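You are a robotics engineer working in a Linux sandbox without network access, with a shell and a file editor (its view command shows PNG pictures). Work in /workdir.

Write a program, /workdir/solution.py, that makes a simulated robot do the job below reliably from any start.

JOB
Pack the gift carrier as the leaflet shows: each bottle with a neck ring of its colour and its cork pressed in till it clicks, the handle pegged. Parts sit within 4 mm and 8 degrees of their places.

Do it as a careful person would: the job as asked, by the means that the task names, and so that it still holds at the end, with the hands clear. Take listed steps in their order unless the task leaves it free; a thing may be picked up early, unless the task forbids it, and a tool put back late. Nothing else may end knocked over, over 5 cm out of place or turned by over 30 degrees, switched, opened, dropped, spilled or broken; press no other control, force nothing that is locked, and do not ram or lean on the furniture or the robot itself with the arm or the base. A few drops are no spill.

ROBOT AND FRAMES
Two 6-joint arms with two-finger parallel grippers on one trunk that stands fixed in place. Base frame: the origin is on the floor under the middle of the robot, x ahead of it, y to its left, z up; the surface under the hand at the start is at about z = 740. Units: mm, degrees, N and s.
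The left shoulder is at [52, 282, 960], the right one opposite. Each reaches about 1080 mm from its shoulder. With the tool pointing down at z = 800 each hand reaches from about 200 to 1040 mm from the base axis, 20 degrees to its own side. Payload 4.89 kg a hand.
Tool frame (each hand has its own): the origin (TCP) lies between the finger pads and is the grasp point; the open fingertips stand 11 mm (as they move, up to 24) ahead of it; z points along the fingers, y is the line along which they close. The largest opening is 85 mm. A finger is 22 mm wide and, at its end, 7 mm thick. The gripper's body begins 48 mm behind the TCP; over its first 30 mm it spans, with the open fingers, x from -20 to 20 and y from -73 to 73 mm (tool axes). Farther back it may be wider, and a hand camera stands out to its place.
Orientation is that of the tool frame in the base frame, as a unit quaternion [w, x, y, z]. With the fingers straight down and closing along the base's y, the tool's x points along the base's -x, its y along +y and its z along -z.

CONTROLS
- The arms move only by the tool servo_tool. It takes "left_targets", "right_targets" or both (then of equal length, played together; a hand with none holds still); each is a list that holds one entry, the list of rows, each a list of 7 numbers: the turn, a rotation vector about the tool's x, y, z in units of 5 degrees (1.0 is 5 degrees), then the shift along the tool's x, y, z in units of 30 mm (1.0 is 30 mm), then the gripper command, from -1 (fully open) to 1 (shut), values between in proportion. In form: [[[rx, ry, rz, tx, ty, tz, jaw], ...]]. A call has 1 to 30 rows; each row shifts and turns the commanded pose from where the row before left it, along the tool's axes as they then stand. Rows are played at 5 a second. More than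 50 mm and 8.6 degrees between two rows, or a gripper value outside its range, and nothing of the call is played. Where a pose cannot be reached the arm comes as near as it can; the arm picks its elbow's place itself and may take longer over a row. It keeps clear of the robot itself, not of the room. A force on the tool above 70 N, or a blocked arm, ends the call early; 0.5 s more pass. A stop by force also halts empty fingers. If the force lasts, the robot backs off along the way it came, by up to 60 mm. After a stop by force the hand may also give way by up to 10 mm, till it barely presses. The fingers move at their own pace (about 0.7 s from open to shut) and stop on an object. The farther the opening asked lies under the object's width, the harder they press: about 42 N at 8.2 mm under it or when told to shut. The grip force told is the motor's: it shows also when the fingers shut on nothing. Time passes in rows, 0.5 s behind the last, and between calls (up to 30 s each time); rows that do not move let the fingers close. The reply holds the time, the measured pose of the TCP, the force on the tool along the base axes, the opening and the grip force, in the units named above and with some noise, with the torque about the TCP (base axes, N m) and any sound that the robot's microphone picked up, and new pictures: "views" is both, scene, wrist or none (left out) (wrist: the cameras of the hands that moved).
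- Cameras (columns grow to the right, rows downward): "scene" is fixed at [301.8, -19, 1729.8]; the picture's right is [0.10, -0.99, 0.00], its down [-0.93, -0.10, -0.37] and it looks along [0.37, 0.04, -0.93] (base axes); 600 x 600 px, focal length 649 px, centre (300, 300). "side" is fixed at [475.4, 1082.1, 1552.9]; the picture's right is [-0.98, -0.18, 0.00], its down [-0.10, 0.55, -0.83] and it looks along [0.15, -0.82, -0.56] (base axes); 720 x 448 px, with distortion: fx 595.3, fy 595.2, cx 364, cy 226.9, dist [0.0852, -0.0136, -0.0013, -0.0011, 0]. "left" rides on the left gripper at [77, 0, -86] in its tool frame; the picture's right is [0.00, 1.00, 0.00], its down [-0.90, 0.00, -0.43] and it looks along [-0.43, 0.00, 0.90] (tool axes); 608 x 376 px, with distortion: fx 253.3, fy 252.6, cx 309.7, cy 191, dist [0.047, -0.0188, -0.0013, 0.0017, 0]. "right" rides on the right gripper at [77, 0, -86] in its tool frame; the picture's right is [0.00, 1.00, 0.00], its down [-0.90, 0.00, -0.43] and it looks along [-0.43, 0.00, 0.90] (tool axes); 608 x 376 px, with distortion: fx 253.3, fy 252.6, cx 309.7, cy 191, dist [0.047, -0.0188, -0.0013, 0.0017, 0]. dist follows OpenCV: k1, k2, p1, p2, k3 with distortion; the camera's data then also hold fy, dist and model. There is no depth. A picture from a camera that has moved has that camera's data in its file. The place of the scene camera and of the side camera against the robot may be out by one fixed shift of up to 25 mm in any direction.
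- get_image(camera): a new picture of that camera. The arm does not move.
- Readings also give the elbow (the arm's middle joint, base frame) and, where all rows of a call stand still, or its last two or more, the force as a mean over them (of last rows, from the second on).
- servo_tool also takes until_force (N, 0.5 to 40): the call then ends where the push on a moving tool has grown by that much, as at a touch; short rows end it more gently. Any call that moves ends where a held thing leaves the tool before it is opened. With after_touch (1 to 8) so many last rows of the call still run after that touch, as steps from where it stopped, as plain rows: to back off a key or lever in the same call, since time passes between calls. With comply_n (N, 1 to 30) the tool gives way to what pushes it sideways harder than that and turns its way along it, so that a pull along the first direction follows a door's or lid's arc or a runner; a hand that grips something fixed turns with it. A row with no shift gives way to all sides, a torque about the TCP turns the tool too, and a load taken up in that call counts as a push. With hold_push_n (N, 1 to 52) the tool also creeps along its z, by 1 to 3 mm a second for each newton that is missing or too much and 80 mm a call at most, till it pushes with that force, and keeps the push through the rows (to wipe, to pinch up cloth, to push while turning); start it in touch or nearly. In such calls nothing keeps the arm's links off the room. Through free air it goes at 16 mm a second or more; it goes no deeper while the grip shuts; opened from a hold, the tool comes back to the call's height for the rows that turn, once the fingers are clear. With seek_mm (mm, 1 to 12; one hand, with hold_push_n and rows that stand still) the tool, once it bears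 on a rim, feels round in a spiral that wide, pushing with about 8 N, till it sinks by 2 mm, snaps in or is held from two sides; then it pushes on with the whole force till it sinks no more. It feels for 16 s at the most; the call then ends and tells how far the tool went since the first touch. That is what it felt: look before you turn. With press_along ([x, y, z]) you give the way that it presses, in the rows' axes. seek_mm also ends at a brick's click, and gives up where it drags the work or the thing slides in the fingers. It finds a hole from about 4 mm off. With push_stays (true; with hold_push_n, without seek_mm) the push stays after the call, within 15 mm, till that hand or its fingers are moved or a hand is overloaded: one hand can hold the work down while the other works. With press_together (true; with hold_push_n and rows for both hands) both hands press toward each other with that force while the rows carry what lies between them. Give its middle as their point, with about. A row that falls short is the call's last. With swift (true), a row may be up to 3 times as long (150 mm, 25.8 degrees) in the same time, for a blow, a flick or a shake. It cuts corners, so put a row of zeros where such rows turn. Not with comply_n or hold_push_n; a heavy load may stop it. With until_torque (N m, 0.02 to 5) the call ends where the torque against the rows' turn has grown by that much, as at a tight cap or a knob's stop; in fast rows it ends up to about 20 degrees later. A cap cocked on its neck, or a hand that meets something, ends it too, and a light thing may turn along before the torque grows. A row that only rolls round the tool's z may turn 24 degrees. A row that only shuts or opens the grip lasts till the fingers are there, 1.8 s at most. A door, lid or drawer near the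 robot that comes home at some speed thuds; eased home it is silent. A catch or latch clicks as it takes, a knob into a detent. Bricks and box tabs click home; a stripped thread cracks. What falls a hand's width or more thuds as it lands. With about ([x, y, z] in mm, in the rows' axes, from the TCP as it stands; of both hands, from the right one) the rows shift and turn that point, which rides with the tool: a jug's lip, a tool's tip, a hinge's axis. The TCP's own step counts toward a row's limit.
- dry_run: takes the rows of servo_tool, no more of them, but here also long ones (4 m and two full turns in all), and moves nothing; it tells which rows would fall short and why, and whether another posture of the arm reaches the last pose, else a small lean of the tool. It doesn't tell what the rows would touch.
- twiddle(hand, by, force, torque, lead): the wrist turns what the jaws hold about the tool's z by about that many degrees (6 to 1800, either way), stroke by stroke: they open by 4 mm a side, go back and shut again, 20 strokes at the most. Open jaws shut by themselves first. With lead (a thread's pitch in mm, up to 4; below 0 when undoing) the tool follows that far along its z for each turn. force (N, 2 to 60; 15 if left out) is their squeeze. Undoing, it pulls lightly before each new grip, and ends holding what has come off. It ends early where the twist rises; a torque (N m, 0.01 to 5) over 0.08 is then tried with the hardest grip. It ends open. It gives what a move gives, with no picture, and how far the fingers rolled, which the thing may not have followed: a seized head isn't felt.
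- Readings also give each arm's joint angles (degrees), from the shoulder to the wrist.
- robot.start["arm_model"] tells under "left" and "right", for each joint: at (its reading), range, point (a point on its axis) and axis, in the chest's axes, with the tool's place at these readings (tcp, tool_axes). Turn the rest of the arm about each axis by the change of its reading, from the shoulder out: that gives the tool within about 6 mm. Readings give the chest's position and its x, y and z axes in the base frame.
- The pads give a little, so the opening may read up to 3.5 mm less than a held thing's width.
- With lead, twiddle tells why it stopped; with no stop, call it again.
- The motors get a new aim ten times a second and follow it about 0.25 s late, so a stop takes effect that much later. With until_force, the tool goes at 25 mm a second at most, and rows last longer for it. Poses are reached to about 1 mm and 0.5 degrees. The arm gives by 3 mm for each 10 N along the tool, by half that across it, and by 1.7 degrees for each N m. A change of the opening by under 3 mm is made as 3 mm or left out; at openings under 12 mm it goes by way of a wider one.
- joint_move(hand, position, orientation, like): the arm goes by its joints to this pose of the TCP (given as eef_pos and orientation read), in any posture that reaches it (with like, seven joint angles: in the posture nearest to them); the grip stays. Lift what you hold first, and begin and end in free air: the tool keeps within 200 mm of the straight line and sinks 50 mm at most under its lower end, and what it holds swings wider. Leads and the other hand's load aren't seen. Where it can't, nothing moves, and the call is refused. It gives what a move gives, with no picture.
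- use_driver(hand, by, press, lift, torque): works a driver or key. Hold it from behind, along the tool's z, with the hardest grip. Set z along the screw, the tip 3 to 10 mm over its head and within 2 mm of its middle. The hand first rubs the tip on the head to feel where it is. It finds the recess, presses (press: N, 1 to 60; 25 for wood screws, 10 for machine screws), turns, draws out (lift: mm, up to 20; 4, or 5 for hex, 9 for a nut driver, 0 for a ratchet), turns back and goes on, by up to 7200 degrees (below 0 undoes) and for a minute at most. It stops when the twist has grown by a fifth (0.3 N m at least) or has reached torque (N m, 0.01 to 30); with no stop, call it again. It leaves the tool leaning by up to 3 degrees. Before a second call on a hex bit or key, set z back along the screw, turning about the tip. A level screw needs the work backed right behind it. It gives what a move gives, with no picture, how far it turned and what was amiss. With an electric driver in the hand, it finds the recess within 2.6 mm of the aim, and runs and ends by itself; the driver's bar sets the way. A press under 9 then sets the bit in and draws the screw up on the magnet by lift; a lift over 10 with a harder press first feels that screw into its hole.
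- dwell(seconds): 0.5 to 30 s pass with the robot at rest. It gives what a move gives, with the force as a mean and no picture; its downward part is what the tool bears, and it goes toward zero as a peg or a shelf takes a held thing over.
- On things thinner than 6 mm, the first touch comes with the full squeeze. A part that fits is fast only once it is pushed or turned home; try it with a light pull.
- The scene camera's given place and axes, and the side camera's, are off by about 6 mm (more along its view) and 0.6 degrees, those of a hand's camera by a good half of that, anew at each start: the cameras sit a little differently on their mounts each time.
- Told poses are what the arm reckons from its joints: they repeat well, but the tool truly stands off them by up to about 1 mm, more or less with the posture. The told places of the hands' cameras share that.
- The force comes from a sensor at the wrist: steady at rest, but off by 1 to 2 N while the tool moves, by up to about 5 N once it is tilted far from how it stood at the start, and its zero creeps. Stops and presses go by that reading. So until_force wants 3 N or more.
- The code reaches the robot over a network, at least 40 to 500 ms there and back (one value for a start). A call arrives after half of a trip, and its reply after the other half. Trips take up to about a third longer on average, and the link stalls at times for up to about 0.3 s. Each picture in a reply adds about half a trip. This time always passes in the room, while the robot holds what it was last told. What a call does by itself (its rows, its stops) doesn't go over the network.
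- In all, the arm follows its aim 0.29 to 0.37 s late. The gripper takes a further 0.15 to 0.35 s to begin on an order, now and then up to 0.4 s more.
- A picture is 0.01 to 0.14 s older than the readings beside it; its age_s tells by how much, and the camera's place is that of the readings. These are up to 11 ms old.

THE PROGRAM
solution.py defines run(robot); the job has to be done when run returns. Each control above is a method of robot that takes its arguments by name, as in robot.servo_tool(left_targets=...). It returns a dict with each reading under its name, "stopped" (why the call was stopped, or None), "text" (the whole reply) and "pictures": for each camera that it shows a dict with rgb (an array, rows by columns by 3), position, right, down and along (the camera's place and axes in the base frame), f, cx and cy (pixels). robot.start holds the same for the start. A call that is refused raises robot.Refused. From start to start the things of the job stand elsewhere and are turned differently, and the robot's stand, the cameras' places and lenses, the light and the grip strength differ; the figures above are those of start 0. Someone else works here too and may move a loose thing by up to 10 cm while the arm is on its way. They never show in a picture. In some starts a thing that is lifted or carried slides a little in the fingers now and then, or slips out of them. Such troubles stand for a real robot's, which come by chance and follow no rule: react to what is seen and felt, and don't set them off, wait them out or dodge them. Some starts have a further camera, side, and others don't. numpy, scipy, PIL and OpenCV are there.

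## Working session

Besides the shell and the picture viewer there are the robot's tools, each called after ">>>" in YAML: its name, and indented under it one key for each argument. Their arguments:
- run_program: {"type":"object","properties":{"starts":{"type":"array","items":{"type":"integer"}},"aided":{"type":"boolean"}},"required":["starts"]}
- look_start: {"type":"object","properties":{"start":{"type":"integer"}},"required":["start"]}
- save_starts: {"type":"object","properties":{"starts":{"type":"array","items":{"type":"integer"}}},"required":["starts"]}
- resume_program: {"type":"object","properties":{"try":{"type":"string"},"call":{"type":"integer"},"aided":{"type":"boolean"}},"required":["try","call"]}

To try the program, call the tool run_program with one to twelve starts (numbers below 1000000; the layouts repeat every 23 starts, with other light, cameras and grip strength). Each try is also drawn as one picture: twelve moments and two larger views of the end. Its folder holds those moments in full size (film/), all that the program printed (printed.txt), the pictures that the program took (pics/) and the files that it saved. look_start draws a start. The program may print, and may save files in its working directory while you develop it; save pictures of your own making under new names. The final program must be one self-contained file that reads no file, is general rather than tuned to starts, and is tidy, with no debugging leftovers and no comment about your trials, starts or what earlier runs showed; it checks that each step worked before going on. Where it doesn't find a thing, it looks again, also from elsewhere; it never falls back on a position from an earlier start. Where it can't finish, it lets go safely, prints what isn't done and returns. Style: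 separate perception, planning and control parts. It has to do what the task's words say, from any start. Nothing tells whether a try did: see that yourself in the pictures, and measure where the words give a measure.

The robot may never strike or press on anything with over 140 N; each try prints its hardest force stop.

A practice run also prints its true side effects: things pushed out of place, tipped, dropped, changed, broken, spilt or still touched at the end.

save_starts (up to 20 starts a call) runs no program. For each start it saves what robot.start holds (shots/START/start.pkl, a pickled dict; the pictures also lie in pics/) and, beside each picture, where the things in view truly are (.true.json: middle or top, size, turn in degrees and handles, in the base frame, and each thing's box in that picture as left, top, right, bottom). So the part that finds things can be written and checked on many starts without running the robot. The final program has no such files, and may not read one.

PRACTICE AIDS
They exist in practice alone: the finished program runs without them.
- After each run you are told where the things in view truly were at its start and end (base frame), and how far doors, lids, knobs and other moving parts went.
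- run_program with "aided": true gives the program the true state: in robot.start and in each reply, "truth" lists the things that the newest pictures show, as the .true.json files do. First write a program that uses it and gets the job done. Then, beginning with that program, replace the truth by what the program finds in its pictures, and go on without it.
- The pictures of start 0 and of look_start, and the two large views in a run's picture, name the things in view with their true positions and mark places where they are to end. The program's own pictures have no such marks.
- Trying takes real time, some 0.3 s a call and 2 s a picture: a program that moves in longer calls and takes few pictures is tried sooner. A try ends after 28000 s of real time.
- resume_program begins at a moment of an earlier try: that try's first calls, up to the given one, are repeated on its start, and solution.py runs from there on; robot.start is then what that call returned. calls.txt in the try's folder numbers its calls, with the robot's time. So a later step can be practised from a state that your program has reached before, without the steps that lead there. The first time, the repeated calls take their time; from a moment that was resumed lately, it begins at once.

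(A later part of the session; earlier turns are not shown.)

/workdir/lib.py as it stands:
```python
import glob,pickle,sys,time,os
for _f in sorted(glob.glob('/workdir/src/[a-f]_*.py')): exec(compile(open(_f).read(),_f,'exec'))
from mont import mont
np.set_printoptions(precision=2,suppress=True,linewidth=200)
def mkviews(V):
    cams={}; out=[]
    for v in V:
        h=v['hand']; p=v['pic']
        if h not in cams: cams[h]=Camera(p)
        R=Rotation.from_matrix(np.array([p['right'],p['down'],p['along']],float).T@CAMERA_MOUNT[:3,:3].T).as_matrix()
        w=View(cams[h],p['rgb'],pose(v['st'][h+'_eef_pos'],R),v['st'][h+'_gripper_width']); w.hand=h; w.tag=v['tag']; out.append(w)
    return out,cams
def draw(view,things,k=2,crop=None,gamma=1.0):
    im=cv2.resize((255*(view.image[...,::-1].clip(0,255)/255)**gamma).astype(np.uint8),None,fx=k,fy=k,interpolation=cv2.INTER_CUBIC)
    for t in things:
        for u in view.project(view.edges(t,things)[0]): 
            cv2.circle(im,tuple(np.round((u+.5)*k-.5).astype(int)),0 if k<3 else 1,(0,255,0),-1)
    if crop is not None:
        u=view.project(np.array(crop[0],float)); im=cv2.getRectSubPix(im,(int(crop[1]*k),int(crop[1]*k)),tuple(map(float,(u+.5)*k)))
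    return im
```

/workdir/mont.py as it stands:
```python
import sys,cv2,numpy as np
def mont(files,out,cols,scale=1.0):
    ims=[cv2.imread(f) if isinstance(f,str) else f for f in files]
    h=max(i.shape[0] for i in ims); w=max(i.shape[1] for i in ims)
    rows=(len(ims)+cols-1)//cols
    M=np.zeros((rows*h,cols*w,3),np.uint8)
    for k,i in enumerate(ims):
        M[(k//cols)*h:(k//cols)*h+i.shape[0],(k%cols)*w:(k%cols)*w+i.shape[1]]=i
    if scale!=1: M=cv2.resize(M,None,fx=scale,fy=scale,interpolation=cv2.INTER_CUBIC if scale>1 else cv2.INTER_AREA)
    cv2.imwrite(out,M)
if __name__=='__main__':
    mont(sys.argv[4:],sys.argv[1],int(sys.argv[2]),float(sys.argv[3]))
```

```bash
cd /workdir && cat src/b_parts.py
```

```text
# ======================================================================================
# Part models
# ======================================================================================

TABLE = 740.0
DOWN = pose(rotation=np.diag([-1.0, 1.0, -1.0]))
PAD_LENGTH, PAD_HALF_WIDTH, PAD_THICKNESS = 37.5, 11.0, 6.6
CARRIER_FLOOR, CELL, RACK_TOP, BOARD_TOP = 8.0, 25.25, 17.5, 21.0
SIDES = (-1, 1)


@dataclass(eq=False)
class Kind:
    """A kind of thing. Its origin is the middle of its underside, as it sits in the finished carrier.

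    rests are the ways in which it can stand on the table. The fingers close along its y axis, onto the
    points (x, z) of contact, which lie width apart.
    """
    name: str
    shape: Shape
    colours: tuple
    rests: tuple = (np.eye(4),)
    is_round: bool = False
    width: float = 0.0
    contact: np.ndarray = None

    def symmetries(self):
        return np.array([turn("z", yaw) for yaw in range(0, 360, 15 if self.is_round else 180)])

    def yaws(self, rest, step):
        """The headings at which it looks different when it rests like this."""
        if self.is_round:
            return [0.0] if abs(rest[2, 2]) > 0.9 else np.arange(0.0, 360.0, step)
        return np.arange(-90.0, 90.0, step)


def rectangle(half_x, half_y, z):
    return [(i * half_x, j * half_y, z) for i, j in ((1, 1), (-1, 1), (-1, -1), (1, -1), (1, 1))]


def hole(x, y, z, radius):
    points = circle(radius, z, 10) + (x, y, 0)
    return np.vstack([points, points[:1]])


def grid(xs, zs):
    return np.array(list(itertools.product(xs, zs)), float)


def carrier_shape():
    """The handle runs along x, through the slots in the ears of the two gables."""
    half = [(55, 0), (55, 56), (18, 112), (18, 165), (15, 172), (8, 176)]
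    outline = half + [(-y, z) for y, z in reversed(half)]
    bodies, lines = [box((-48, 48), (-48, 48), (0, CARRIER_FLOOR))], []
    for side in SIDES:
        faces = (48 * side, 58 * side)
        bodies += [Convex([(x, k * y, z) for x in faces for k in SIDES for y, z in part])
                   for part in (half[:3], half[3:])]
        bodies += [box(faces, (-18, 18), (110, 152.2)), box((-49, 49), (48 * side, 55 * side), (0, 49.7))]
        bodies += [box(faces, (8.5 * k, 18 * k), (150, 166)) for k in SIDES]
        lines += [[(faces[0], y, z) for y, z in outline[1:-1]], [(faces[1], y, z) for y, z in outline]]
        lines += [[(x, y, z) for y, z in ((-8.5, 152.2), (8.5, 152.2), (8.5, 165), (-8.5, 165), (-8.5, 152.2))]
                  for x in faces]
        lines += [[(-48, y * side, 49.7), (48, y * side, 49.7)] for y in (48, 55)]
    return Shape(bodies, lines)


def divider_shape(slot_up):
    mouth, closed = (52, 0) if slot_up else (0, 52)
    outline = [(-2.8, 26), (-2.8, mouth), (-47.5, mouth), (-47.5, closed),
               (47.5, closed), (47.5, mouth), (2.8, mouth), (2.8, 26), (-2.8, 26)]
    bodies = [box((2.8 * side, 47.5 * side), (-2.5, 2.5), (0, 52)) for side in SIDES]
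    lines = [[(x, 2.5 * side, z) for x, z in outline] for side in SIDES]
    lines += [[(x, -2.5, z), (x, 2.5, z)] for x, z in outline[1:7]]
    return Shape(bodies + [box((-4, 4), (-2.5, 2.5), (26, closed))], lines, spacing=2.0)


def bar_shape():
    corners = [(x * i, y * j, 6 + z * k) for x, y, z in ((73, 8, 6), (81, 6.5, 4.5))
               for i in SIDES for j in SIDES for k in SIDES]
    lines = [[(-73, 8 * j, 6 + 6 * k), (73, 8 * j, 6 + 6 * k)] for j in SIDES for k in SIDES]
    lines += [[(81 * i, 6.5 * j, 6 + 4.5 * k) for j, k in ((1, 1), (-1, 1), (-1, -1), (1, -1), (1, 1))]
              for i in SIDES]
    return Shape([Convex(corners)], lines + [hole(66 * i, 0, 12, 3.5) for i in SIDES], spacing=2.0)


def ring_shape():
    rims = [circle(radius, z, 16) for radius in (10.5, 16) for z in (0, 12)]
    bodies = [Convex([rim[j] for rim in rims for j in (i - 1, i)]) for i in range(16)]
    return Shape(bodies, rims=[(16, 0), (16, 12), (10.5, 0), (10.5, 12)], walls=[[(16, 1), (16, 11)]], spacing=2.0)


def stopper_shape(shank, tip, neck, head, top):
    """A head of that radius between the heights neck and top, on a shank that tapers to its tip."""
    bodies = [lathe([(tip, 0), (shank, 4), (shank, neck + 1)]), lathe([(head, neck), (head, top)])]
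    return Shape(bodies, rims=[(head, neck), (head, top), (tip, 0)],
                 walls=[[(head, neck + 1), (head, top - 1)], [(shank, 4), (shank, neck - 1)]], spacing=1.5)


def stopper_rests(head, top):
    return np.eye(4), shift(-top / 2, 0, head) @ turn("y", 90), shift(z=top) @ turn("y", 180)


def bottle_shape():
    """The drink inside and the rim of the mouth show; the rest of the glass hardly does."""
    drink = [(19.4, 5), (19.4, 68), (19.1, 73), (18.2, 77.5), (16.5, 81.5), (14, 85)]
    glass = [lathe([(21, 0), (21, 76), (16.5, 86), (9, 91)]), lathe([(9, 89), (9, 120)])]
    return Shape([lathe(drink)], rims=[(9.2, 90.4), (8.9, 120), (6, 120)], walls=[drink], solids=glass, spacing=2.0)


def slab_shape(half_x, half_y, top, marks=()):
    lines = [rectangle(half_x, half_y, z) for z in (0, top)]
    return Shape([box((-half_x, half_x), (-half_y, half_y), (0, top))], lines + list(marks))


def leaflet_shape():
    """A sheet that leans back along x, on a prop."""
    face = [(152, -211, 263), (0, -211, 3), (0, 211, 3), (152, 211, 263)]
    return Shape([Convex(face + [(150, 211 * side, 0) for side in SIDES])], [face], spacing=8.0)


CORK_HOLES = [(x, -22.25) for x in (-75, -25, 25, 75)]
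PEG_HOLES = [(x, 25.5) for x in (-25, 25)]
BOARD_MARKS = [hole(x, y, BOARD_TOP, 6.5) for x, y in CORK_HOLES] + [hole(x, y, BOARD_TOP, 3.7) for x, y in PEG_HOLES]
DIVIDER_CONTACT = grid(np.arange(-47, 48, 2), np.arange(1, 52, 2))

LEAFLET = Kind("leaflet", leaflet_shape(), ("paper",))
CARRIER = Kind("carrier", carrier_shape(), ("light wood",))
BOARD = Kind("board", slab_shape(97.5, 44, BOARD_TOP, BOARD_MARKS), ("light wood",), (np.eye(4), turn("z", 180)))
RACK = Kind("rack", slab_shape(58, 38, RACK_TOP), ("wood",))
LOWER_DIVIDER = Kind("slot-up divider", divider_shape(True), ("dark wood",), width=5, contact=DIVIDER_CONTACT)
UPPER_DIVIDER = Kind("slot-down divider", divider_shape(False), ("dark wood",), width=5, contact=DIVIDER_CONTACT)
BOTTLE = Kind("bottle", bottle_shape(), ("red", "yellow"), is_round=True, width=18,
              contact=grid([0], np.arange(94.5, 120)))
RING = Kind("ring", ring_shape(), ("red", "yellow"), is_round=True, width=32, contact=grid([0], np.arange(0.5, 12)))
CORK = Kind("cork", stopper_shape(5.8, 4.5, 14, 12, 26), ("dark wood",), stopper_rests(12, 26), is_round=True,
            width=24, contact=grid([0], np.arange(14.5, 26)))
BAR = Kind("handle bar", bar_shape(), ("dark wood",), width=16,
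           contact=grid(np.arange(-72.5, 73), np.arange(0.5, 12)))
PEG = Kind("peg", stopper_shape(3, 2, 16.5, 7, 27), ("brass",), stopper_rests(7, 27), is_round=True,
           width=14, contact=grid([0], np.arange(17, 27)))
RACK_SEATS = [shift(0, 22 * side, 6) for side in SIDES]


def finger_tip(width):
    """How far the fingertips stand ahead of the TCP at this opening."""
    return np.sqrt(57.5 ** 2 - (width / 2 - 5.7) ** 2) - 33.0


@lru_cache(maxsize=None)
def gripper_shape(width):
    """The fingers with their links and the palm, in the tool frame; the lines are the edges of the pads."""
    tip, inner, outer = finger_tip(width), width / 2, width / 2 + PAD_THICKNESS
    heel, front = tip - PAD_LENGTH, PAD_HALF_WIDTH
    elbow = np.array([62 + 0.15 * width, -61 - 0.27 * width])
    plates = [(front, [(inner, tip), (outer, tip), (inner, heel), (outer, heel)]),
              (9, [(outer, tip - 5), (inner + 12.5, tip - 7), (inner + 12.5, heel - 4), (outer, heel - 4)]),
              (19.5, [(inner, heel), (inner + 13, heel), (4, -75), (22, -85)]),
              (14, [(inner + 12, heel), (inner + 30, heel - 4), elbow, elbow - (2, 10), (40, -95), (25, -70)])]
    bodies = [Convex([(k * x, side * y, z) for k in SIDES for y, z in outline])
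              for x, outline in plates for side in SIDES]
    bodies.append(Convex([(k * 20, side * y, z) for k in SIDES for side in SIDES
                          for y, z in ((18, -48), (42, -80), (42, -104))]))
    lines = [[(front, inner + 1.5, tip - 3), (front, inner + 1.5, heel + 1.5)],
             [(front, outer, tip - 1), (front, outer, heel + 1.5)],
             [(front, inner + 1.5, heel), (front, outer, heel)],
             [(8, inner, tip + 0.1), (-8, inner, tip + 0.1)],
             [(-front, inner + 0.1, tip - 4), (-front, inner + 0.1, heel + 1.5)]]
    return Shape(bodies, [np.array(line) * (1, side, 1) for line in lines for side in SIDES], spacing=1.0)


HAND_FITTINGS = [box((-57, -30), (-17, 17), (-121, -83)), box((63, 102), (-15, 15), (-118, -83)),
                 Convex([(x, 14 * side, z) for side in SIDES for x, z in ((36, -118), (36, -132), (72, -100), (78, -115))]),
                 lathe([(38, -102), (38, -150)]), lathe([(48, -150), (48, -200)])]


@dataclass(eq=False)
class Thing:
    """A thing in the scene. Its seat is its pose on its holder (a thing or a hand), else in the base frame."""
    kind: Kind
    colour: str
    seat: np.ndarray = None
    holder: object = None

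    @property
    def is_found(self):
        return self.seat is not None and (not isinstance(self.holder, Thing) or self.holder.is_found)

    @property
    def pose(self):
        return self.seat if self.holder is None else self.holder.pose @ self.seat

    @property
    def middle(self):
        return apply(self.pose, self.kind.shape.middle)

    def put(self, frame, holder=None):
        self.holder = holder
        self.seat = frame if holder is None else inverse(holder.pose) @ frame

    def __str__(self):
        return f"{self.colour} {self.kind.name}" if len(self.kind.colours) > 1 else self.kind.name
```

```bash
cd /workdir && cat src/c_perception.py
```

```text
# ======================================================================================
# Perception
# ======================================================================================

CAMERA_MOUNT = shift(77, 0, -86) @ turn("y", -25.5) @ turn("z", 90)

# Least warmth (log red over blue, against the table's) and range of hue (0 yellow to 1 red).
COLOURS = {"yellow": (0.5, -0.3, 0.34), "brass": (0.5, 0.05, 0.48), "light wood": (0.5, 0.27, 0.56),
           "dark wood": (0.36, 0.42, 0.76), "wood": (0.4, 0.27, 0.76), "red": (0.28, 0.72, 1.8),
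           "paper": (0.17, -0.2, 1.0)}

# How far a pose may be off before it is fitted: shifts along and turns about x, y and z.
ON_TABLE = (8, 8, 0.3, 0.05, 0.05, 8)
SEATED = (4, 4, 3, 2, 2, 3)
IN_FINGERS = (4, 0.3, 4, 0.3, 4, 0.3)


class Camera:
    """A hand camera: its lens, and its true place on the tool as far as it is known."""

    def __init__(self, picture):
        self.mount = CAMERA_MOUNT
        self.focal = np.array([picture["f"], picture.get("fy", picture["f"])], float)
        self.centre = np.array([picture["cx"], picture["cy"]], float) - 0.5
        self.size = picture["rgb"].shape[1::-1]
        matrix = np.array([[self.focal[0], 0, self.centre[0]], [0, self.focal[1], self.centre[1]], [0, 0, 1]])
        distortion = np.array(picture.get("dist", np.zeros(5)), float)
        self.maps = cv2.initUndistortRectifyMap(matrix, distortion, None, matrix, self.size, cv2.CV_32FC1)
        self.outside = np.any([(m < 1) | (m > size - 2) for m, size in zip(self.maps, self.size)], axis=0)

    def pixels(self, points):
        return points[..., :2] / np.maximum(points[..., 2:], 1.0) * self.focal + self.centre

    def silhouette(self, bodies, frame):
        """The pixels that these bodies cover when they have this pose in the camera's frame."""
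        mask = np.zeros(self.size[::-1], np.uint8)
        for body in bodies:
            corners = apply(frame, body.corners)
            front, back = corners[corners[:, 2] > 15], corners[corners[:, 2] <= 15]
            if len(front):
                way = back[None] - front[:, None]
                cuts = front[:, None] + way * (15 - front[:, None, 2:]) / way[..., 2:]
                outline = np.round(4 * self.pixels(np.vstack([front, cuts.reshape(-1, 3)]))).astype(np.int32)
                cv2.fillConvexPoly(mask, cv2.convexHull(outline), 1, shift=2)
        return mask > 0


def grown(mask, pixels):
    disc = cv2.getStructuringElement(cv2.MORPH_ELLIPSE, (2 * pixels + 1, 2 * pixels + 1))
    return cv2.dilate(mask.astype(np.uint8), disc) > 0


class View:
    """One picture of a hand camera, freed of distortion, with the tool's pose and opening."""

    def __init__(self, camera, rgb, tool, width):
        self.camera, self.tool, self.gripper = camera, tool, gripper_shape(round(min(width, 86.0), 1))
        straight = cv2.remap(rgb.astype(np.float32), *camera.maps, cv2.INTER_CUBIC, borderMode=cv2.BORDER_REPLICATE)
        self.image = cv2.GaussianBlur(straight, (0, 0), 0.7).clip(0)

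    @property
    def pose(self):
        return self.tool @ self.camera.mount

    def project(self, points):
        return self.camera.pixels(apply(inverse(self.pose), points))

    def silhouette(self, things):
        masks = [self.camera.silhouette(thing.kind.shape.bodies, inverse(self.pose) @ thing.pose) for thing in things]
        return np.any(masks, axis=0) if masks else np.zeros_like(self.camera.outside)

    @cached_property
    def blind(self):
        fingers = self.camera.silhouette(self.gripper.bodies, inverse(self.camera.mount))
        return grown(fingers, 4) | self.camera.outside

    def free(self, things):
        """The pixels that neither the fingers nor these things take up."""
        return ~(self.blind | grown(self.silhouette(things), 2))

    @cached_property
    def tones(self):
        """Warmth, hue and brightness of each pixel, measured against the table, which is the coolest large thing."""
        logs = np.log(self.image + 8)
        warmth = logs[..., 0] - logs[..., 2]
        table = ~self.blind & (warmth < np.percentile(warmth[~self.blind], 10) + 0.2)
        logs = logs - np.median(logs[table], axis=0)
        warmth = logs[..., 0] - logs[..., 2]
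        return warmth, (logs[..., 0] - logs[..., 1]) / np.maximum(warmth, 0.1), logs[..., 1]

    def evidence(self, colour):
        """Per pixel: 1 where it has this colour, -1 where it is bare table, a little below 0 elsewhere."""
        warmth, hue, brightness = self.tones
        least, low, high = COLOURS[colour]
        match = np.clip((warmth - least) / 0.16 + 0.5, 0, 1) * (hue > low) * (hue < high)
        if colour == "paper":
            match = match * (brightness > -0.5) * (warmth < 0.75)
        bare = np.clip((0.28 - warmth) / 0.12, 0, 1)
        return (match - (1 - match) * (0.3 + 0.7 * bare)).astype(np.float32)

    def edges(self, thing, others):
        """The edge points of the thing, and their directions, that nothing hides; in the base frame."""
        frame, eye = thing.pose, self.pose[:3, 3]
        points, directions = thing.kind.shape.edges(apply(inverse(frame), eye))
        points, directions = apply(frame, points), directions @ frame[:3, :3].T
        pixels = self.project(points)
        seen = np.all((pixels > 6) & (pixels < np.array(self.camera.size) - 7), axis=1)
        sight = unit(thing.middle - eye)
        blockers = [(self.gripper, self.tool, 1.0)]
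        for other in others:
            aside = np.linalg.norm(np.cross(other.middle - eye, sight))
            if other is not thing and aside < other.kind.shape.radius + thing.kind.shape.radius:
                blockers.append((other.kind.shape, other.pose, -0.35))
        for shape, place, margin in blockers:
            local = inverse(place)
            seen[seen] = ~shape.hides(apply(local, points[seen]), apply(local, eye), margin)
        return points[seen], directions[seen]

    def match(self, points, directions, reach):
        """For edge points in the camera's frame: the nearest edge in the picture, its normal and its weight."""
        start = self.camera.pixels(points)
        along = self.camera.pixels(points + 0.5 * directions) - start
        long_enough, along = np.linalg.norm(along, axis=1) > 0.04, unit(along)
        normals = along[:, ::-1] * (-1, 1)
        steps = np.arange(-reach - 1, reach + 1.01, 0.25)
        profile = 0
        for beside in (-1, 0, 1):
            spots = ((start + beside * along)[:, None] + steps[:, None] * normals[:, None]).astype(np.float32)
            profile = profile + cv2.remap(self.image, spots, None, cv2.INTER_CUBIC, borderMode=cv2.BORDER_REPLICATE) / 3
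        slope = np.linalg.norm(profile[:, 4:] - profile[:, :-4], axis=2)
        before, here, after, steps = slope[:, :-4], slope[:, 2:-2], slope[:, 4:], steps[4:-4]
        peaks = here * ((here >= slope[:, 1:-3]) & (here > slope[:, 3:-1]) & (here > 4))
        best = np.arange(len(points)), np.argmax(np.sqrt(peaks) * np.exp(-0.5 * (steps / reach) ** 2), axis=1)
        bend = np.minimum(before[best] - 2 * here[best] + after[best], -1e-6)
        offsets = steps[best[1]] + np.clip(0.25 * (before[best] - after[best]) / bend, -0.3, 0.3)
        return start + offsets[:, None] * normals, normals, np.minimum(peaks[best] / 16, 1) * long_enough


# ---- Fitting models to the edges in pictures ----

@dataclass
class Sighting:
    """Edge points seen in a view. place(values) is their frame in the camera's; it depends on these unknowns."""
    view: View
    points: np.ndarray
    directions: np.ndarray
    place: object
    unknowns: list

    def match(self, values, reach):
        frame = self.place(values)
        self.targets, self.normals, self.weights = self.view.match(
            apply(frame, self.points), self.directions @ frame[:3, :3].T, reach)

    def errors(self, values):
        return ((self.view.camera.pixels(apply(self.place(values), self.points)) - self.targets) * self.normals).sum(1)


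def support(sightings, values):
    """How well the edge points lie on edges of the pictures, from 0 to 1."""
    shares = [np.zeros(3)]
    for sighting in sightings:
        sighting.match(values, 2.0)
        shares.append(sighting.weights * np.exp(-(sighting.errors(values) / 0.8) ** 2))
    return float(np.concatenate(shares).mean())


def adjust(sightings, sigmas, reaches, start=None):
    """Robust least squares over the unknowns; the edges are sought anew within each of the reaches (pixels)."""
    sigmas = np.asarray(sigmas, float)
    values = np.zeros(len(sigmas)) if start is None else np.array(start, float)
    for reach in reaches:
        slopes = []
        for sighting in sightings:
            sighting.match(values, reach)
            errors = sighting.errors(values)
            trials = values + 0.01 * np.eye(len(values))[sighting.unknowns]
            slopes.append(np.stack([(sighting.errors(trial) - errors) / 0.01 for trial in trials], axis=1))
        for _ in range(3):
            normal, gradient = np.diag(sigmas ** -2), values / sigmas ** 2
            for sighting, slope in zip(sightings, slopes):
                errors = sighting.errors(values)
                weights = sighting.weights / (1 + (3 * errors / reach) ** 2) ** 2
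                normal[np.ix_(sighting.unknowns, sighting.unknowns)] += slope.T @ (slope * weights[:, None])
                gradient[sighting.unknowns] += slope.T @ (weights * errors)
            values = values - np.linalg.solve(normal, gradient)
    return values


def fit(group, views, others, sigmas, reaches=(3, 2, 1.5), axes=None, starts=(None,)):
    """Moves the first thing of a group, which holds the others, onto its edges. Returns the support."""
    thing = group[0]
    pivot = pose(thing.middle) if axes is None else axes
    sightings = []
    for view, member in itertools.product(views, group):
        points, directions = view.edges(member, others + group)
        if len(points) >= 4:
            sightings.append(Sighting(view, apply(inverse(pivot), points), directions @ pivot[:3, :3],
                                      lambda values, seen=inverse(view.pose) @ pivot: seen @ nudge(values), list(range(6))))
    results = [adjust(sightings, sigmas, reaches, start) for start in starts]
    supports = [support(sightings, values) for values in results]
    thing.put(pivot @ nudge(results[int(np.argmax(supports))]) @ inverse(pivot) @ thing.pose, thing.holder)
    return max(supports)


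def finger_sighting(view, first):
    """The edges of the pads, for the six unknowns of the camera's mount from this one on."""
    shape, mount = view.gripper, view.camera.mount
    return Sighting(view, shape.points, shape.directions,
                    lambda values: inverse(mount @ nudge(values[first:first + 6])), list(range(first, first + 6)))


def seat_camera(views):
    """Finds roughly where a camera sits on its tool, from the fingers in its pictures."""
    sightings = [finger_sighting(view, 0) for view in views]
    starts = itertools.product(range(-8, 9, 2), range(-8, 9, 2), range(-12, 13, 4), [0], [0], [0])
    results = [adjust(sightings, (6, 6, 9, 0.01, 0.01, 0.01), (4, 2), start) for start in starts]
    camera = views[0].camera
    camera.mount = camera.mount @ nudge(max(results, key=lambda values: support(sightings, values)))


def calibrate(views, marks, things):
    """Refines the cameras' mounts and the poses of the marks, which are things on the table, all together."""
    cameras = list(dict.fromkeys(view.camera for view in views))
    sigmas = [1.5, 1.5, 1.5, 0.5, 0.5, 0.5] * len(cameras) + list(ON_TABLE) * len(marks)
    sightings = []
    for view in views:
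        own, jitter = 6 * cameras.index(view.camera), len(sigmas)
        sigmas += [0.4, 0.4, 0.4, 0.04, 0.04, 0.04]
        sightings.append(finger_sighting(view, own))
        for index, mark in enumerate(marks, len(cameras)):
            points, directions = view.edges(mark, things)
            blocks = [slice(first, first + 6) for first in (own, jitter, 6 * index)]

            def place(values, eye=view.pose, middle=pose(mark.middle), blocks=blocks):
                return inverse(eye @ nudge(values[blocks[0]] + values[blocks[1]])) @ middle @ nudge(values[blocks[2]])

            if len(points) >= 20:
                unknowns = [i for block in blocks for i in range(block.start, block.stop)]
                sightings.append(Sighting(view, points - mark.middle, directions, place, unknowns))
    values = adjust(sightings, sigmas, (4, 3, 2, 1.5, 1.5)).reshape(-1, 6)
    for camera, change in zip(cameras, values):
        camera.mount = camera.mount @ nudge(change)
    for mark, change in zip(marks, values[len(cameras):]):
        mark.put(pose(mark.middle) @ nudge(change) @ pose(-mark.middle) @ mark.pose)


# ---- Finding things by colour and outline ----

def coloured_bodies(kind):
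    """The bodies that show the kind's colour: the shank of a cork does not."""
    return kind.shape.bodies[1:] if kind is CORK else kind.shape.bodies


def cross_sections(group, cell):
    """Level cuts through a group that stands at the origin, as (height, picture with rows along y)."""
    placed = [(body, member.pose) for member in group for body in coloured_bodies(member.kind)]
    corners = np.vstack([apply(frame, body.corners) for body, frame in placed])
    half = int(np.hypot(corners[:, 0], corners[:, 1]).max() / cell) + 6
    xs, ys = np.meshgrid(*[cell * np.arange(-half, half + 1)] * 2)
    low, high = corners[:, 2].min(), corners[:, 2].max()
    for share in (0.1, 0.9) if high - low < 15 else (0.05, 0.25, 0.55, 0.85):
        points = np.stack([xs, ys, np.full(xs.shape, low + share * (high - low))], axis=-1)
        distance = np.min([body.distance(apply(inverse(frame), points)) for body, frame in placed], axis=0)
        yield points[0, 0, 2], np.clip(0.5 - distance / cell, 0, 1).astype(np.float32)


def likely_poses(group, views, known, region, count):
    """The poses on the table at which the group's cross sections match the colours seen best."""
    thing, rest = group[0], group[0].pose
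    radius = thing.kind.shape.radius
    cell = 2.0 if radius < 30 else 2.5 if radius < 150 else 6.0
    xs, ys = np.meshgrid(*[np.arange(low, high, cell) for low, high in region])
    maps = []
    for view in views:
        free = view.free(known).astype(np.float32)
        maps.append(np.dstack([view.evidence(thing.colour) * free, free]))
    layers = []
    for height, section in cross_sections(group, cell):
        points = np.stack([xs, ys, np.full(xs.shape, TABLE + height)], axis=-1)
        fused = sum(cv2.remap(both, view.project(points).astype(np.float32), None, cv2.INTER_LINEAR)
                    for view, both in zip(views, maps))
        band = cv2.dilate(section, cv2.getStructuringElement(cv2.MORPH_ELLIPSE, (9, 9))) - section
        layers.append((fused[..., 0] / (fused[..., 1] + 0.3), section / section.sum() - 0.5 * band / band.sum()))
    best, best_yaw = np.full(xs.shape, -np.inf), np.zeros(xs.shape)
    for yaw in thing.kind.yaws(rest, np.clip(300 / radius, 4, 20)):
        score = 0
        for seen, kernel in layers:
            spin = cv2.getRotationMatrix2D(((len(kernel) - 1) / 2,) * 2, -yaw, 1)
            score = score + cv2.filter2D(seen, -1, cv2.warpAffine(kernel, spin, kernel.shape),
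                                         borderType=cv2.BORDER_CONSTANT) / len(layers)
        best_yaw[score > best] = yaw
        best = np.maximum(best, score)
    peaks = (best == ndimage.maximum_filter(best, int(radius / cell) | 1)) & (best > 0.1)
    order = np.argsort(-best[peaks])[:count]
    return [shift(x, y, TABLE) @ turn("z", yaw) @ rest
            for x, y, yaw in zip(xs[peaks][order], ys[peaks][order], best_yaw[peaks][order])]


def agreement(group, views, others):
    """How well the group's outline fits its colour in the pictures (0 to 1), and in how many it shows."""
    total, seen = 0.0, 0.0
    for view in views:
        inside = np.any([view.camera.silhouette(coloured_bodies(member.kind), inverse(view.pose) @ member.pose)
                         for member in group], axis=0)
        if inside.any():
            free = view.free([other for other in others if other not in group])
            band = grown(inside, 5) & ~grown(view.silhouette(group), 1) & free
            evidence = view.evidence(group[0].colour)
            share = (inside & free).sum() / inside.sum()
            if share > 0.2 and band.any():
                total += share * ((evidence[inside & free].mean() + 1) / 2 - evidence[band].clip(0).mean())
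                seen += share
    return total / max(seen, 1e-6), seen


# ---- The scene ----

WORK_AREA = ((330, 1200), (-620, 660))
INVENTORY = [(LEAFLET, 1), (CARRIER, 1), (BOARD, 1), (RACK, 1), (BOTTLE, 2), (BAR, 1), (RING, 2), (CORK, 4), (PEG, 2)]
LEAST_AGREEMENT = 0.42


class Scene:
    """All the things of the job, and the means to find them and to keep their poses true."""

    def __init__(self):
        self.inventory = [Thing(kind, colour) for kind, count in INVENTORY for colour in kind.colours
                          for _ in range(count)]
        self.carrier, self.rack = self.of(CARRIER)[0], self.of(RACK)[0]
        self.inventory += [Thing(kind, "dark wood", seat, self.rack)
                           for kind, seat in zip((LOWER_DIVIDER, UPPER_DIVIDER), RACK_SEATS)]

    @property
    def things(self):
        return [thing for thing in self.inventory if thing.is_found]

    @property
    def missing(self):
        return [thing for thing in self.inventory if thing.seat is None]

    def of(self, kind):
        return [thing for thing in self.inventory if thing.kind is kind]

    def without(self, *left_out):
        return [thing for thing in self.things if thing not in left_out]

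    def group(self, thing):
        """The thing with the dividers that stand in it."""
        return [thing] + [other for other in self.inventory if other.holder is thing is self.rack]

    def search(self, views, wanted=None):
        """Looks in the views for the things that are missing, the large ones first."""
        for _, alike in itertools.groupby(wanted or self.missing, lambda thing: (thing.kind, thing.colour)):
            alike = list(alike)
            for frame in self.candidates(self.group(alike[0]), views, len(alike) + 1):
                if alike:
                    alike[0].put(frame)
                    match, seen = agreement(self.group(alike[0]), views, self.things)
                    if match > LEAST_AGREEMENT and seen > 0.7:
                        alike.pop(0)
                    else:
                        alike[0].seat = None

    def candidates(self, group, views, count):
        """Fitted poses on the table for the group's first thing, the most convincing first."""
        thing, known, found = group[0], self.things, []
        for rest in thing.kind.rests:
            thing.put(rest)
            for frame in likely_poses(group, views, known, WORK_AREA, count):
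                thing.put(frame)
                edges = fit(group, views, known, ON_TABLE, (5, 3, 2, 1.5))
                found.append((agreement(group, views, known)[0] + 0.6 * edges, thing.pose))
        thing.seat = None
        return [frame for _, frame in sorted(found, key=lambda entry: -entry[0])]

    def first_survey(self, views):
        """Calibrates the cameras on the fingers, the carrier and the board, and finds everything else."""
        for camera in dict.fromkeys(view.camera for view in views):
            seat_camera([view for view in views if view.camera is camera][:2])
        self.search(views, self.missing[:3])
        marks = [thing for thing in self.things if thing.kind is not LEAFLET]
        for _ in range(2):
            calibrate(views, marks, self.things)
        self.search(views)

    def tell_dividers_apart(self, views):
        """Decides which of the dividers in the rack has its slot upward. Returns how clear the case is."""
        dividers, merits = self.group(self.rack)[1:], []
        for seats in (RACK_SEATS, RACK_SEATS[::-1]):
            for divider, seat in zip(dividers, seats):
                divider.seat = seat
            edges = sum(fit([divider], views, self.things, (1.5, 1.5, 0.3, 1, 1, 1)) for divider in dividers)
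            merits.append((edges, [divider.seat for divider in dividers]))
        for divider, seat in zip(dividers, max(merits, key=lambda merit: merit[0])[1]):
            divider.seat = seat
        return abs(merits[0][0] - merits[1][0])
```

```bash
cd /workdir && cat src/d_planning.py
```

```text
# ======================================================================================
# Planning
# ======================================================================================

MARGINS = (1.0, 2.5, 5.0, 10.0, 16.0)
CROWDING = (np.inf, 1.0, 0.4, 0.15)
STEEPEST_TILT = 61.0
APPROACH_GAP, RELEASE_GAP = 16.0, 9.0
LOOK_HEIGHT, TRAVEL_HEIGHT = 40.0, 130.0
CEILING = 1130.0


class Arm:
    """What one arm can reach with its elbow up, and where its wrist and forearm then are."""
    UPPER, FORE, SIDEWAYS, WRIST, TOOL = 425.0, 392.0, 134.0, 100.0, 242.0

    def __init__(self, side):
        self.side = side
        self.shoulder = np.array([60.0, 420.0 * side, 960.0])
        self.parking = shift(440, 540 * side, 1090) @ DOWN

    def solve(self, tools):
        """For tool poses: how far the arm is from its limits, the last joint's angle, and points along the links."""
        fingers = tools[..., :3, 2]
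        flange = tools[..., :3, 3] - self.TOOL * fingers
        away = flange - self.shoulder
        span = np.maximum(np.hypot(away[..., 0], away[..., 1]), self.SIDEWAYS + 1)
        bearing = np.arctan2(away[..., 1], away[..., 0]) + self.side * np.arcsin(self.SIDEWAYS / span)
        ahead = np.stack([np.cos(bearing), np.sin(bearing), np.zeros_like(bearing)], axis=-1)
        across = np.cross(UP, ahead)
        link = unit(np.cross(fingers, across))
        inner = flange - self.WRIST * link
        wrist = inner + self.side * self.SIDEWAYS * across
        length = np.linalg.norm(wrist - self.shoulder, axis=-1)
        spin = np.degrees(np.arctan2((link * tools[..., :3, 1]).sum(-1), -(link * tools[..., :3, 0]).sum(-1)))
        slack = np.min([self.UPPER + self.FORE - length, length - 220, 3 * (172 - np.abs(spin))], axis=0)
        along = np.minimum((self.UPPER ** 2 - self.FORE ** 2 + length ** 2) / (2 * length), self.UPPER)[..., None]
        outward = unit(wrist - self.shoulder)
        elbow = self.shoulder + along * outward + np.sqrt(self.UPPER ** 2 - along ** 2) * np.cross(outward, across)
        links = [flange, inner, (inner + wrist) / 2] + [wrist + share * (elbow - wrist) for share in (0, 0.2, 0.4, 0.6)]
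        return slack, -spin, np.stack(links, axis=-2)


ARMS = {"left": Arm(1), "right": Arm(-1)}


def surface_points(bodies, spacing):
    """Points all over the bodies' surfaces, their corners among them."""
    clouds = []
    for body in bodies:
        low, high = body.corners.min(axis=0), body.corners.max(axis=0)
        axes = [np.linspace(a, b, int((b - a) / spacing) + 2) for a, b in zip(low, high)]
        points = np.stack(np.meshgrid(*axes), axis=-1).reshape(-1, 3)
        depth = body.distance(points)
        clouds += [body.corners, points[(depth < 0.01) & (depth > -0.7 * spacing)]]
    return np.vstack(clouds).astype(np.float32)


@lru_cache(maxsize=None)
def hand_points(*widths):
    """Points over the whole hand, in the tool frame, at each of these openings."""
    clouds = [surface_points(HAND_FITTINGS, 11.0)]
    for width in widths:
        bodies = gripper_shape(width).bodies
        clouds += [surface_points(bodies[:2], 4.0), surface_points(bodies[2:], 7.5)]
    return np.vstack(clouds)


class Terrain:
    """Height maps of the table with its things, each grown by one of the margins.

    What stands clear of such a map can go straight up from there, or come straight down to there.
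    """
    ORIGIN, SIZE = np.array([100.0, -850.0]), np.array([1300, 1700])

    def __init__(self, things):
        self.maps = [np.full(self.SIZE, TABLE + (1.2 if margin < MARGINS[-1] else TRAVEL_HEIGHT), np.float32)
                     for margin in MARGINS]
        for thing in things:
            for body in thing.kind.shape.solids:
                self.add(body, thing.pose)
        coarse = cv2.dilate(self.maps[0], np.ones((5, 5)))[2::5, 2::5]
        self.for_links = np.max([cv2.dilate(coarse, cv2.getStructuringElement(cv2.MORPH_ELLIPSE, (size, size))) + drop
                                 for size, drop in ((29, 25), (23, 52), (15, 68))], axis=0)

    def add(self, body, frame):
        normals = body.normals @ frame[:3, :3].T
        corners = apply(frame, body.corners)
        slopes = np.where(np.abs(normals[:, 2]) < 1e-4, -1e-4, normals[:, 2])
        for heights, margin in zip(self.maps, MARGINS):
            low = np.clip(corners[:, :2].min(axis=0) - margin - self.ORIGIN, 0, self.SIZE).astype(int)
            high = np.clip(corners[:, :2].max(axis=0) + margin + 2 - self.ORIGIN, 0, self.SIZE).astype(int)
            spots = np.stack(np.mgrid[low[0]:high[0], low[1]:high[1]], axis=-1) + self.ORIGIN
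            levels = (margin - body.offsets + normals @ frame[:3, 3] - spots @ normals[:, :2].T) / slopes
            top = np.minimum(levels[..., slopes > 0].min(axis=-1), corners[:, 2].max() + margin)
            patch = heights[low[0]:high[0], low[1]:high[1]]
            np.maximum(patch, np.where(top >= levels[..., slopes < 0].max(axis=-1), top, 0), out=patch)

    def cells(self, points, size=1):
        rows, columns = (((points[..., axis] - self.ORIGIN[axis] + 0.5) / size).astype(np.int32)
                         .clip(0, self.SIZE[axis] // size - 1) for axis in (0, 1))
        return rows * (self.SIZE[1] // size) + columns

    def depths(self, frames, points, levels):
        """For each of these margins and each frame: how deep each of the points, which ride with it, lies."""
        frames = frames.astype(np.float32)
        placed = points @ frames[..., :3, :3].swapaxes(-1, -2) + frames[..., None, :3, 3]
        cells = self.cells(placed)
        return [self.maps[level].take(cells) - placed[..., 2] for level in levels]

    def crowding(self, frames, points):
        """A cost for each frame that grows as its points come near things; infinite where they touch."""
        counts = [(depth > 0).sum(axis=-1) for depth in self.depths(frames, points, range(len(CROWDING)))]
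        cost = sum(weight * np.minimum(np.sqrt(count), 8) / 4 for weight, count in zip(CROWDING[1:], counts[1:]))
        return np.where(counts[0] > 0, np.inf, cost)

    def rise(self, frames, points):
        """How far each frame has to go up till its points are well clear of everything."""
        return self.depths(frames, points, [-1])[0].max(axis=-1).clip(0)

    def slack(self, arm, tools):
        """The arm's room to its limits at these poses; below zero also where a link would touch something."""
        slack, _, links = arm.solve(tools)
        clear = (links[..., 2] > self.for_links.take(self.cells(links, 5))).all(axis=-1)
        apart = np.linalg.norm((links - arm.parking[:3, 3] * (1, -1, 1))[..., :2], axis=-1).min(axis=-1) > 230
        return np.where(clear & apart, slack, -1.0)


def raised(frames, heights):
    frames = np.array(frames)
    frames[..., 2, 3] += heights
    return frames


# ---- Grips, and the legs on which a thing goes from place to place ----

@lru_cache(maxsize=None)
def grips(kind):
    """The tool poses, in the thing's frame, that hold it well, as (cost, pose), the cheapest first."""
    low, high = kind.contact.min(axis=0), kind.contact.max(axis=0)
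    middle, size = (low + high) / 2, high - low
    xs = middle[0] + (np.arange(-7.5, 7.6, 2.5) if kind.is_round else np.linspace(-1, 1, 35) * (size[0] / 2 + 1))
    zs = np.arange(max(low[1] - 5, high[1] - 19), high[1] + 1, 1.5 if size[1] < 15 else 3.0)
    wanted = min(size[1] + 1, 17) if kind.is_round else 22
    steepest = 150 if len(kind.rests) > 1 else 60
    found = []
    for tilt, x, z in itertools.product(range(-steepest, steepest + 1, 10), xs, zs):
        if abs(tilt) > 90:
            z = 2 * middle[1] - z
        tips = shift(x, 0, z) @ turn("y", tilt) @ DOWN
        on_pad = apply(inverse(tips), np.insert(kind.contact, 1, 0, axis=1))[:, ::2]
        held = on_pad[(np.abs(on_pad[:, 0]) < PAD_HALF_WIDTH - (2.5 if kind.is_round else 0)) & (on_pad[:, 1] < -0.5)]
        hold = 4 * np.linalg.norm(held - held.mean(axis=0), axis=1).mean() / wanted if len(held) > 3 else 0.0
        if hold > 0.62 and tips_clear(kind, tips):
            off_middle = abs(held[:, 0].mean()) / 6 if kind.is_round else abs(x) / 150
            found.append((3 * max(0.0, 1 - hold) + off_middle + 1.5 * np.sin(np.radians(tilt)) ** 2,
                          tips @ shift(z=-finger_tip(kind.width))))
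    return sorted(found, key=lambda grip: grip[0])


def tips_clear(kind, tips):
    """Whether fingertips at this pose on a bottle's neck stay off its shoulder."""
    return kind is not BOTTLE or tips[2, 3] - PAD_HALF_WIDTH * abs(tips[2, 0]) > 96


class Station:
    """A place at which a thing is taken or left, with the tool poses that can do that there.

    way holds the thing's poses on its last stretch, the place itself last; it comes straight down to the first.
    """

    def __init__(self, kind, way, terrain, gap, cost=0.0, holder=None):
        self.kind, self.way, self.terrain, self.gap = kind, np.array(way), terrain, gap
        self.cost, self.holder, self.known = cost, holder, {}
        self.headroom = max(LOOK_HEIGHT, float(terrain.rise(self.way[0], thing_points(kind))))

    @property
    def pose(self):
        return self.way[-1]

    def stances(self, grip):
        """For each hand that can use this grip here: (cost, the grip as turned on the thing, rise), the best first."""
        key = grip.tobytes()
            self.known[key] = self.rate(self.kind.symmetries() @ grip)

    def rate(self, choices):
        tools = self.pose @ choices
        choices = choices[(-tools[:, 2, 2] > np.cos(np.radians(STEEPEST_TILT))) & (np.abs(tools[:, 2, 1]) < 0.2)]
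        if not len(choices):
            return {}
        tools = self.way[:, None] @ choices
        ends = np.concatenate([tools, raised(tools[:1], self.headroom)])
        slacks = {name: self.terrain.slack(arm, ends).min(axis=0) for name, arm in ARMS.items()}
        near = np.max(list(slacks.values()), axis=0) > 6
        if not near.any():
            return {}
        choices, tools, width = choices[near], tools[:, near], self.kind.width
        costs = self.terrain.crowding(tools[-1], hand_points(width, width + self.gap))
        costs += self.terrain.crowding(tools[:-1], hand_points(width)).max(axis=0, initial=0)
        costs += 1.5 * (1 - tools[-1, :, 2, 2] ** 2) - 0.5 * tools[-1, :, 2, 0]
        rises = np.maximum(self.terrain.rise(tools[0], hand_points(width, width + self.gap)), self.headroom)
        rated = {}
        for name, arm in ARMS.items():
            slack = np.minimum(slacks[name][near], self.terrain.slack(arm, raised(tools[0], rises)))
            totals = np.where(slack > 6, costs + 0.5 + 3 * (1 - np.clip(slack / 50, 0, 1)) ** 2, np.inf)
            order = [i for i in np.argsort(totals) if totals[i] < np.inf]
            if order:
                rated[name] = [(totals[i], choices[i], rises[i]) for i in order]
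        return rated


@lru_cache(maxsize=None)
def thing_points(kind):
    return surface_points(kind.shape.solids, 6.0)


@dataclass
class Leg:
    """One hand carries the thing with one grip, given as it is turned on the thing at either end."""
    cost: float
    hand: str
    start: Station
    end: Station
    take: np.ndarray
    leave: np.ndarray
    lift: float


def best_leg(start, end, limit=np.inf):
    best = None
    for grip_cost, grip in grips(start.kind):
        if grip_cost >= limit:
            break
        takes = start.stances(grip)
        for hand, leaves in (end.stances(grip) if takes else {}).items():
            if hand in takes:
                (take_cost, take, lift), (leave_cost, leave, _) = takes[hand][0], leaves[0]
                if grip_cost + take_cost + leave_cost < limit:
                    limit = grip_cost + take_cost + leave_cost
                    best = Leg(limit, hand, start, end, take, leave, lift)
    return best


def plan_legs(start, goals, stops):
    """The cheapest chain of legs from the start to one of the goals, by way of the stops if need be."""
    best, limit = None, np.inf
    chains = {start: (0.0, [])}
    for _ in range(3):
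        for (station, (cost, legs)), goal in itertools.product(chains.items(), goals):
            leg = best_leg(station, goal, limit - cost - goal.cost)
            if leg:
                best, limit = legs + [leg], cost + leg.cost + goal.cost
        longer = {}
        for station, (cost, legs) in chains.items():
            for stop in stops() if limit > cost + REGRIP_COST + 2 else ():
                leg = best_leg(station, stop, min(limit, longer.get(stop, (np.inf,))[0]) - cost - stop.cost - 2)
                if leg:
                    longer[stop] = (cost + leg.cost + stop.cost, legs + [leg])
        chains = longer
    return best


REGRIP_COST = 5.0


def stopping_places(thing, scene, terrain):
    """Free places at which the thing can be set down to take it anew, with another grip or the other hand."""
    kind, stations = thing.kind, []
    for board in [other for other in scene.things if other.kind is BOARD and kind in (CORK, PEG)]:
        for x, y in CORK_HOLES if kind is CORK else PEG_HOLES:
            seat = board.pose @ shift(x, y, BOARD_TOP - kind.contact[0, 1] + 0.5)
            if terrain.depths(seat, thing_points(kind), [0])[0].max() < 20:
                stations.append(Station(kind, [seat], terrain, RELEASE_GAP, REGRIP_COST, board))
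    if kind in (LOWER_DIVIDER, UPPER_DIVIDER):
        return stations
    room = ndimage.distance_transform_edt(terrain.maps[0][::10, ::10] < TABLE + 3) * 10
    spots = np.stack(np.indices(room.shape), axis=-1) * 10.0 + terrain.ORIGIN
    farthest = np.max([np.linalg.norm(spots - arm.shoulder[:2], axis=-1) for arm in ARMS.values()], axis=0)
    merit = np.minimum(room - kind.shape.radius, 90) - 0.6 * np.abs(farthest - 680)
    merit[(room < kind.shape.radius * (0.4 if kind is BOTTLE else 1) + 22) | (spots[..., 0] < 440)] = -np.inf
    for _ in range(3):
        spot = spots[np.unravel_index(np.argmax(merit), merit.shape)]
        if merit.max() > -np.inf:
            for rest in kind.rests[:2]:
                unsteady = 3.0 if rest is kind.rests[0] and kind in (CORK, PEG) else 0.0
                stations += [Station(kind, [shift(*spot, TABLE) @ turn("z", yaw) @ rest], terrain, RELEASE_GAP,
                                     REGRIP_COST + unsteady) for yaw in kind.yaws(rest, 60)]
        merit[np.linalg.norm(spots - spot, axis=-1) < 110] = -np.inf
    return stations


# ---- Routes through free air ----

def stretch(arm, a, b):
    """Closely spaced poses from a to b; the tool turns about the vertical the way that its last joint allows."""
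    swing = wrap(heading(b[:3, 1]) - heading(a[:3, 1]))
    spins = arm.solve(np.array([a, b]))[1]
    bearings = [heading(frame[:3, 3] - arm.shoulder) for frame in (a, b)]
    swing += 360 * np.round((spins[1] - spins[0] + bearings[1] - bearings[0] - swing) / 360)
    rest = rotation_vector(inverse(a) @ turn("z", -swing) @ b)
    count = int(max(np.linalg.norm(b[:3, 3] - a[:3, 3]) / 8, abs(swing) / 3, np.linalg.norm(rest) / 2)) + 2
    shares = np.linspace(0, 1, count)[:, None]
    frames = np.tile(np.eye(4), (count, 1, 1))
    frames[:, :3, 3] = a[:3, 3] + shares * (b[:3, 3] - a[:3, 3])
    frames[:, :3, :3] = (Rotation.from_rotvec(shares * swing * UP, degrees=True).as_matrix() @ a[:3, :3]
                         @ Rotation.from_rotvec(shares * rest, degrees=True).as_matrix())
    return frames


def plan_route(arm, start, end, points, terrain):
    """Stretches that lead up from the start, over everything, and down to the end; None if there is no such way."""
    lows = [raised(frame, terrain.rise(frame, points) + 0.1) for frame in (start, end)]
    direct = stretch(arm, *lows)
    ways = [[raised(frame, max(0.0, level - frame[2, 3])) for frame in lows] for level in np.arange(780, CEILING, 20)]
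    chance = np.random.default_rng(0)
    for _ in range(400):
        via = direct[int(chance.uniform(0.1, 0.9) * len(direct))].copy()
        via[:3, 3] += chance.uniform(0, 0.3) * (arm.shoulder - via[:3, 3]) + chance.uniform(-80, 80, 3)
        via[2, 3] = chance.uniform(min(frame[2, 3] for frame in lows), CEILING)
        first, last = (raised(frame, max(0.0, chance.uniform(-100, 150))) for frame in lows)
        ways.append([first, via, last])
    for way in ways:
        route = [stretch(arm, a, b) for a, b in zip([start] + way, way + [end])]
        high = np.concatenate(route[1:-1])
        least = min(4.0, *arm.solve(np.array([start, end]))[0])
        if (terrain.slack(arm, high).min() >= least and np.abs(np.diff(arm.solve(high)[1])).max() < 40
                and terrain.rise(high, points).max() <= 0):
            return route
    return None


# ---- What the leaflet shows ----

BOTTLE_CELLS = {"red": [(-CELL, CELL), (CELL, -CELL)], "yellow": [(CELL, CELL), (-CELL, -CELL)]}
RING_SEAT, CORK_SEAT = shift(z=89.5), shift(z=106)
BAR_SEAT = shift(z=152.6)
PEG_SEATS = [shift(66 * side, 0, -4.5) for side in SIDES]


def ways_in(kind, seat):
    """The last stretches on which a thing can reach its seat, as lists of its poses."""
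    if kind is LOWER_DIVIDER:
        return [[seat @ shift(z=48) @ turn("z", side * angle) for angle in (24, 12, 0)] + [seat] for side in SIDES]
    if kind is BAR:
        return [[seat @ shift(side * distance) for distance in (152, 100, 50, 20, 0)] for side in SIDES]
    return [[seat]]
```

```bash
cd /workdir && cat src/e_control.py; cat dev/lib.py; cat dev/t8.py; cat dev/survey.py
```

```text
# ======================================================================================
# Control
# ======================================================================================

FULL_OPENING = 85.0


class Setback(Exception):
    """A step did not go as planned; the job goes on from what is known now."""


class Hand:
    """One arm with its gripper and camera. The servo's rows are steps, so the commanded pose is kept here."""

    def __init__(self, robot, name):
        self.robot, self.name, self.arm, self.camera = robot, name, ARMS[name], None
        self.read(robot.start)
        self.aim, self.opening = self.pose, min(self.width, FULL_OPENING)

    def read(self, reply):
        w, x, y, z = reply[f"{self.name}_orientation"]
        rotation = Rotation.from_quat([x, y, z, w])
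        self.picture = (reply.get("pictures") or {}).get(self.name)
        if self.picture:
            axes = np.array([self.picture[axis] for axis in ("right", "down", "along")], float).T
            rotation = Rotation.from_matrix(axes @ CAMERA_MOUNT[:3, :3].T)
        self.pose = pose(reply[f"{self.name}_eef_pos"], rotation.as_matrix())
        self.width = reply[f"{self.name}_gripper_width"]
        self.force = np.array(reply.get(f"{self.name}_mean force", reply[f"{self.name}_ft_force"]), float)
        self.stopped, self.text = reply["stopped"], reply["text"]

    def play(self, frames, views="none", **options):
        """Sends the hand through these poses, a row for each. Returns whether something stopped it."""
        for first in range(0, len(frames), 30):
            rows = []
            for frame in frames[first:first + 30]:
                step, self.aim = inverse(self.aim) @ frame, frame
                rows.append([*(rotation_vector(step) / 5).tolist(), *(step[:3, 3] / 30).tolist(),
                             float(1 - 2 * self.opening / FULL_OPENING)])
            self.read(self.robot.servo_tool(**{f"{self.name}_targets": [rows]}, views=views, **options))
            distance, angle = separation(self.aim, self.pose)
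            if self.stopped or "hold_push_n" in options or distance > 4 or angle > 2:
                self.aim = self.pose
            if self.stopped:
                return True
        return False

    def follow(self, frames, step, eased=False, **options):
        """Moves along these poses by rows of at most this length."""
        frames = np.array([self.aim, *frames])
        turns = Rotation.from_matrix(frames[:, :3, :3])
        gaps = np.maximum(np.linalg.norm(np.diff(frames[:, :3, 3], axis=0), axis=1) / step,
                          np.degrees((turns[:-1].inv() * turns[1:]).magnitude()) / min(step, 7.5))
        marks = np.concatenate([[0], np.cumsum(gaps + 1e-6)])
        shares = np.linspace(0, 1, int(marks[-1] * (1.6 if eased else 1)) + 2)[1:]
        samples = marks[-1] * ((1 - np.cos(np.pi * shares)) / 2 if eased else shares)
        positions = np.stack([np.interp(samples, marks, frames[:, axis, 3]) for axis in range(3)], axis=1)
        return self.play([pose(*both) for both in zip(positions, Slerp(marks, turns)(samples).as_matrix())], **options)

    def settle(self):
        """In free air, takes the difference between commanded and reached pose beyond the servo's play as drift."""
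        offset = self.pose[:3, 3] - self.aim[:3, 3]
        twist = Rotation.from_matrix(self.pose[:3, :3] @ self.aim[:3, :3].T).as_rotvec(degrees=True)
        drift = nudge(np.concatenate([offset - offset.clip(-0.5, 0.5), twist - twist.clip(-0.25, 0.25)]))
        self.aim = pose(self.aim[:3, 3] + drift[:3, 3], drift[:3, :3] @ self.aim[:3, :3])

    def fly(self, frames, step=45.0):
        """A move through free air."""
        if self.follow(frames, step, eased=True):
            raise Setback(f"the {self.name} hand was stopped on its way: {self.stopped}")
        self.settle()

    def feel(self, frame, force=4.0, step=4.0):
        """Moves straight to the pose unless it touches something first. Returns whether it did."""
        return self.follow([frame], step, until_force=force)

    def set_opening(self, width, rows=1):
        self.opening = float(np.clip(width, 0, FULL_OPENING))
        self.play([self.aim] * rows)

    def look(self):
        self.play([self.aim], views="wrist")
        self.camera = self.camera or Camera(self.picture)
        return View(self.camera, self.picture["rgb"], self.pose, self.width)

import pickle
SURVEY = [(480, 380, 15), (720, 400, 20), (850, 270, 0), (780, 230, -80), (780, 70, -15), (620, 60, 70), (520, 70, -10)]
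def run(robot):
    out=[]
    hands={n:Hand(robot,n) for n in ARMS}
    pickle.dump(robot.start.get('truth'),open('truth.pkl','wb'))
    for h in hands.values(): h.fly([raised(h.aim,max(0,1060-h.aim[2,3])),h.arm.parking])
    for h in hands.values():
        for x,y,yaw in SURVEY:
            h.fly(stretch(h.arm,h.aim,shift(x,y*h.arm.side,1040)@turn('z',yaw*h.arm.side)@DOWN)); h.look()
            out.append(dict(tag='survey',hand=h.name,pic=h.picture,st={h.name+'_eef_pos':h.pose[:3,3],h.name+'_gripper_width':h.width}))
        h.fly(stretch(h.arm,h.aim,h.arm.parking))
    pickle.dump(out,open('views.pkl','wb'))cat: dev/lib.py: No such file or directory
cat: dev/t8.py: No such file or directory
```

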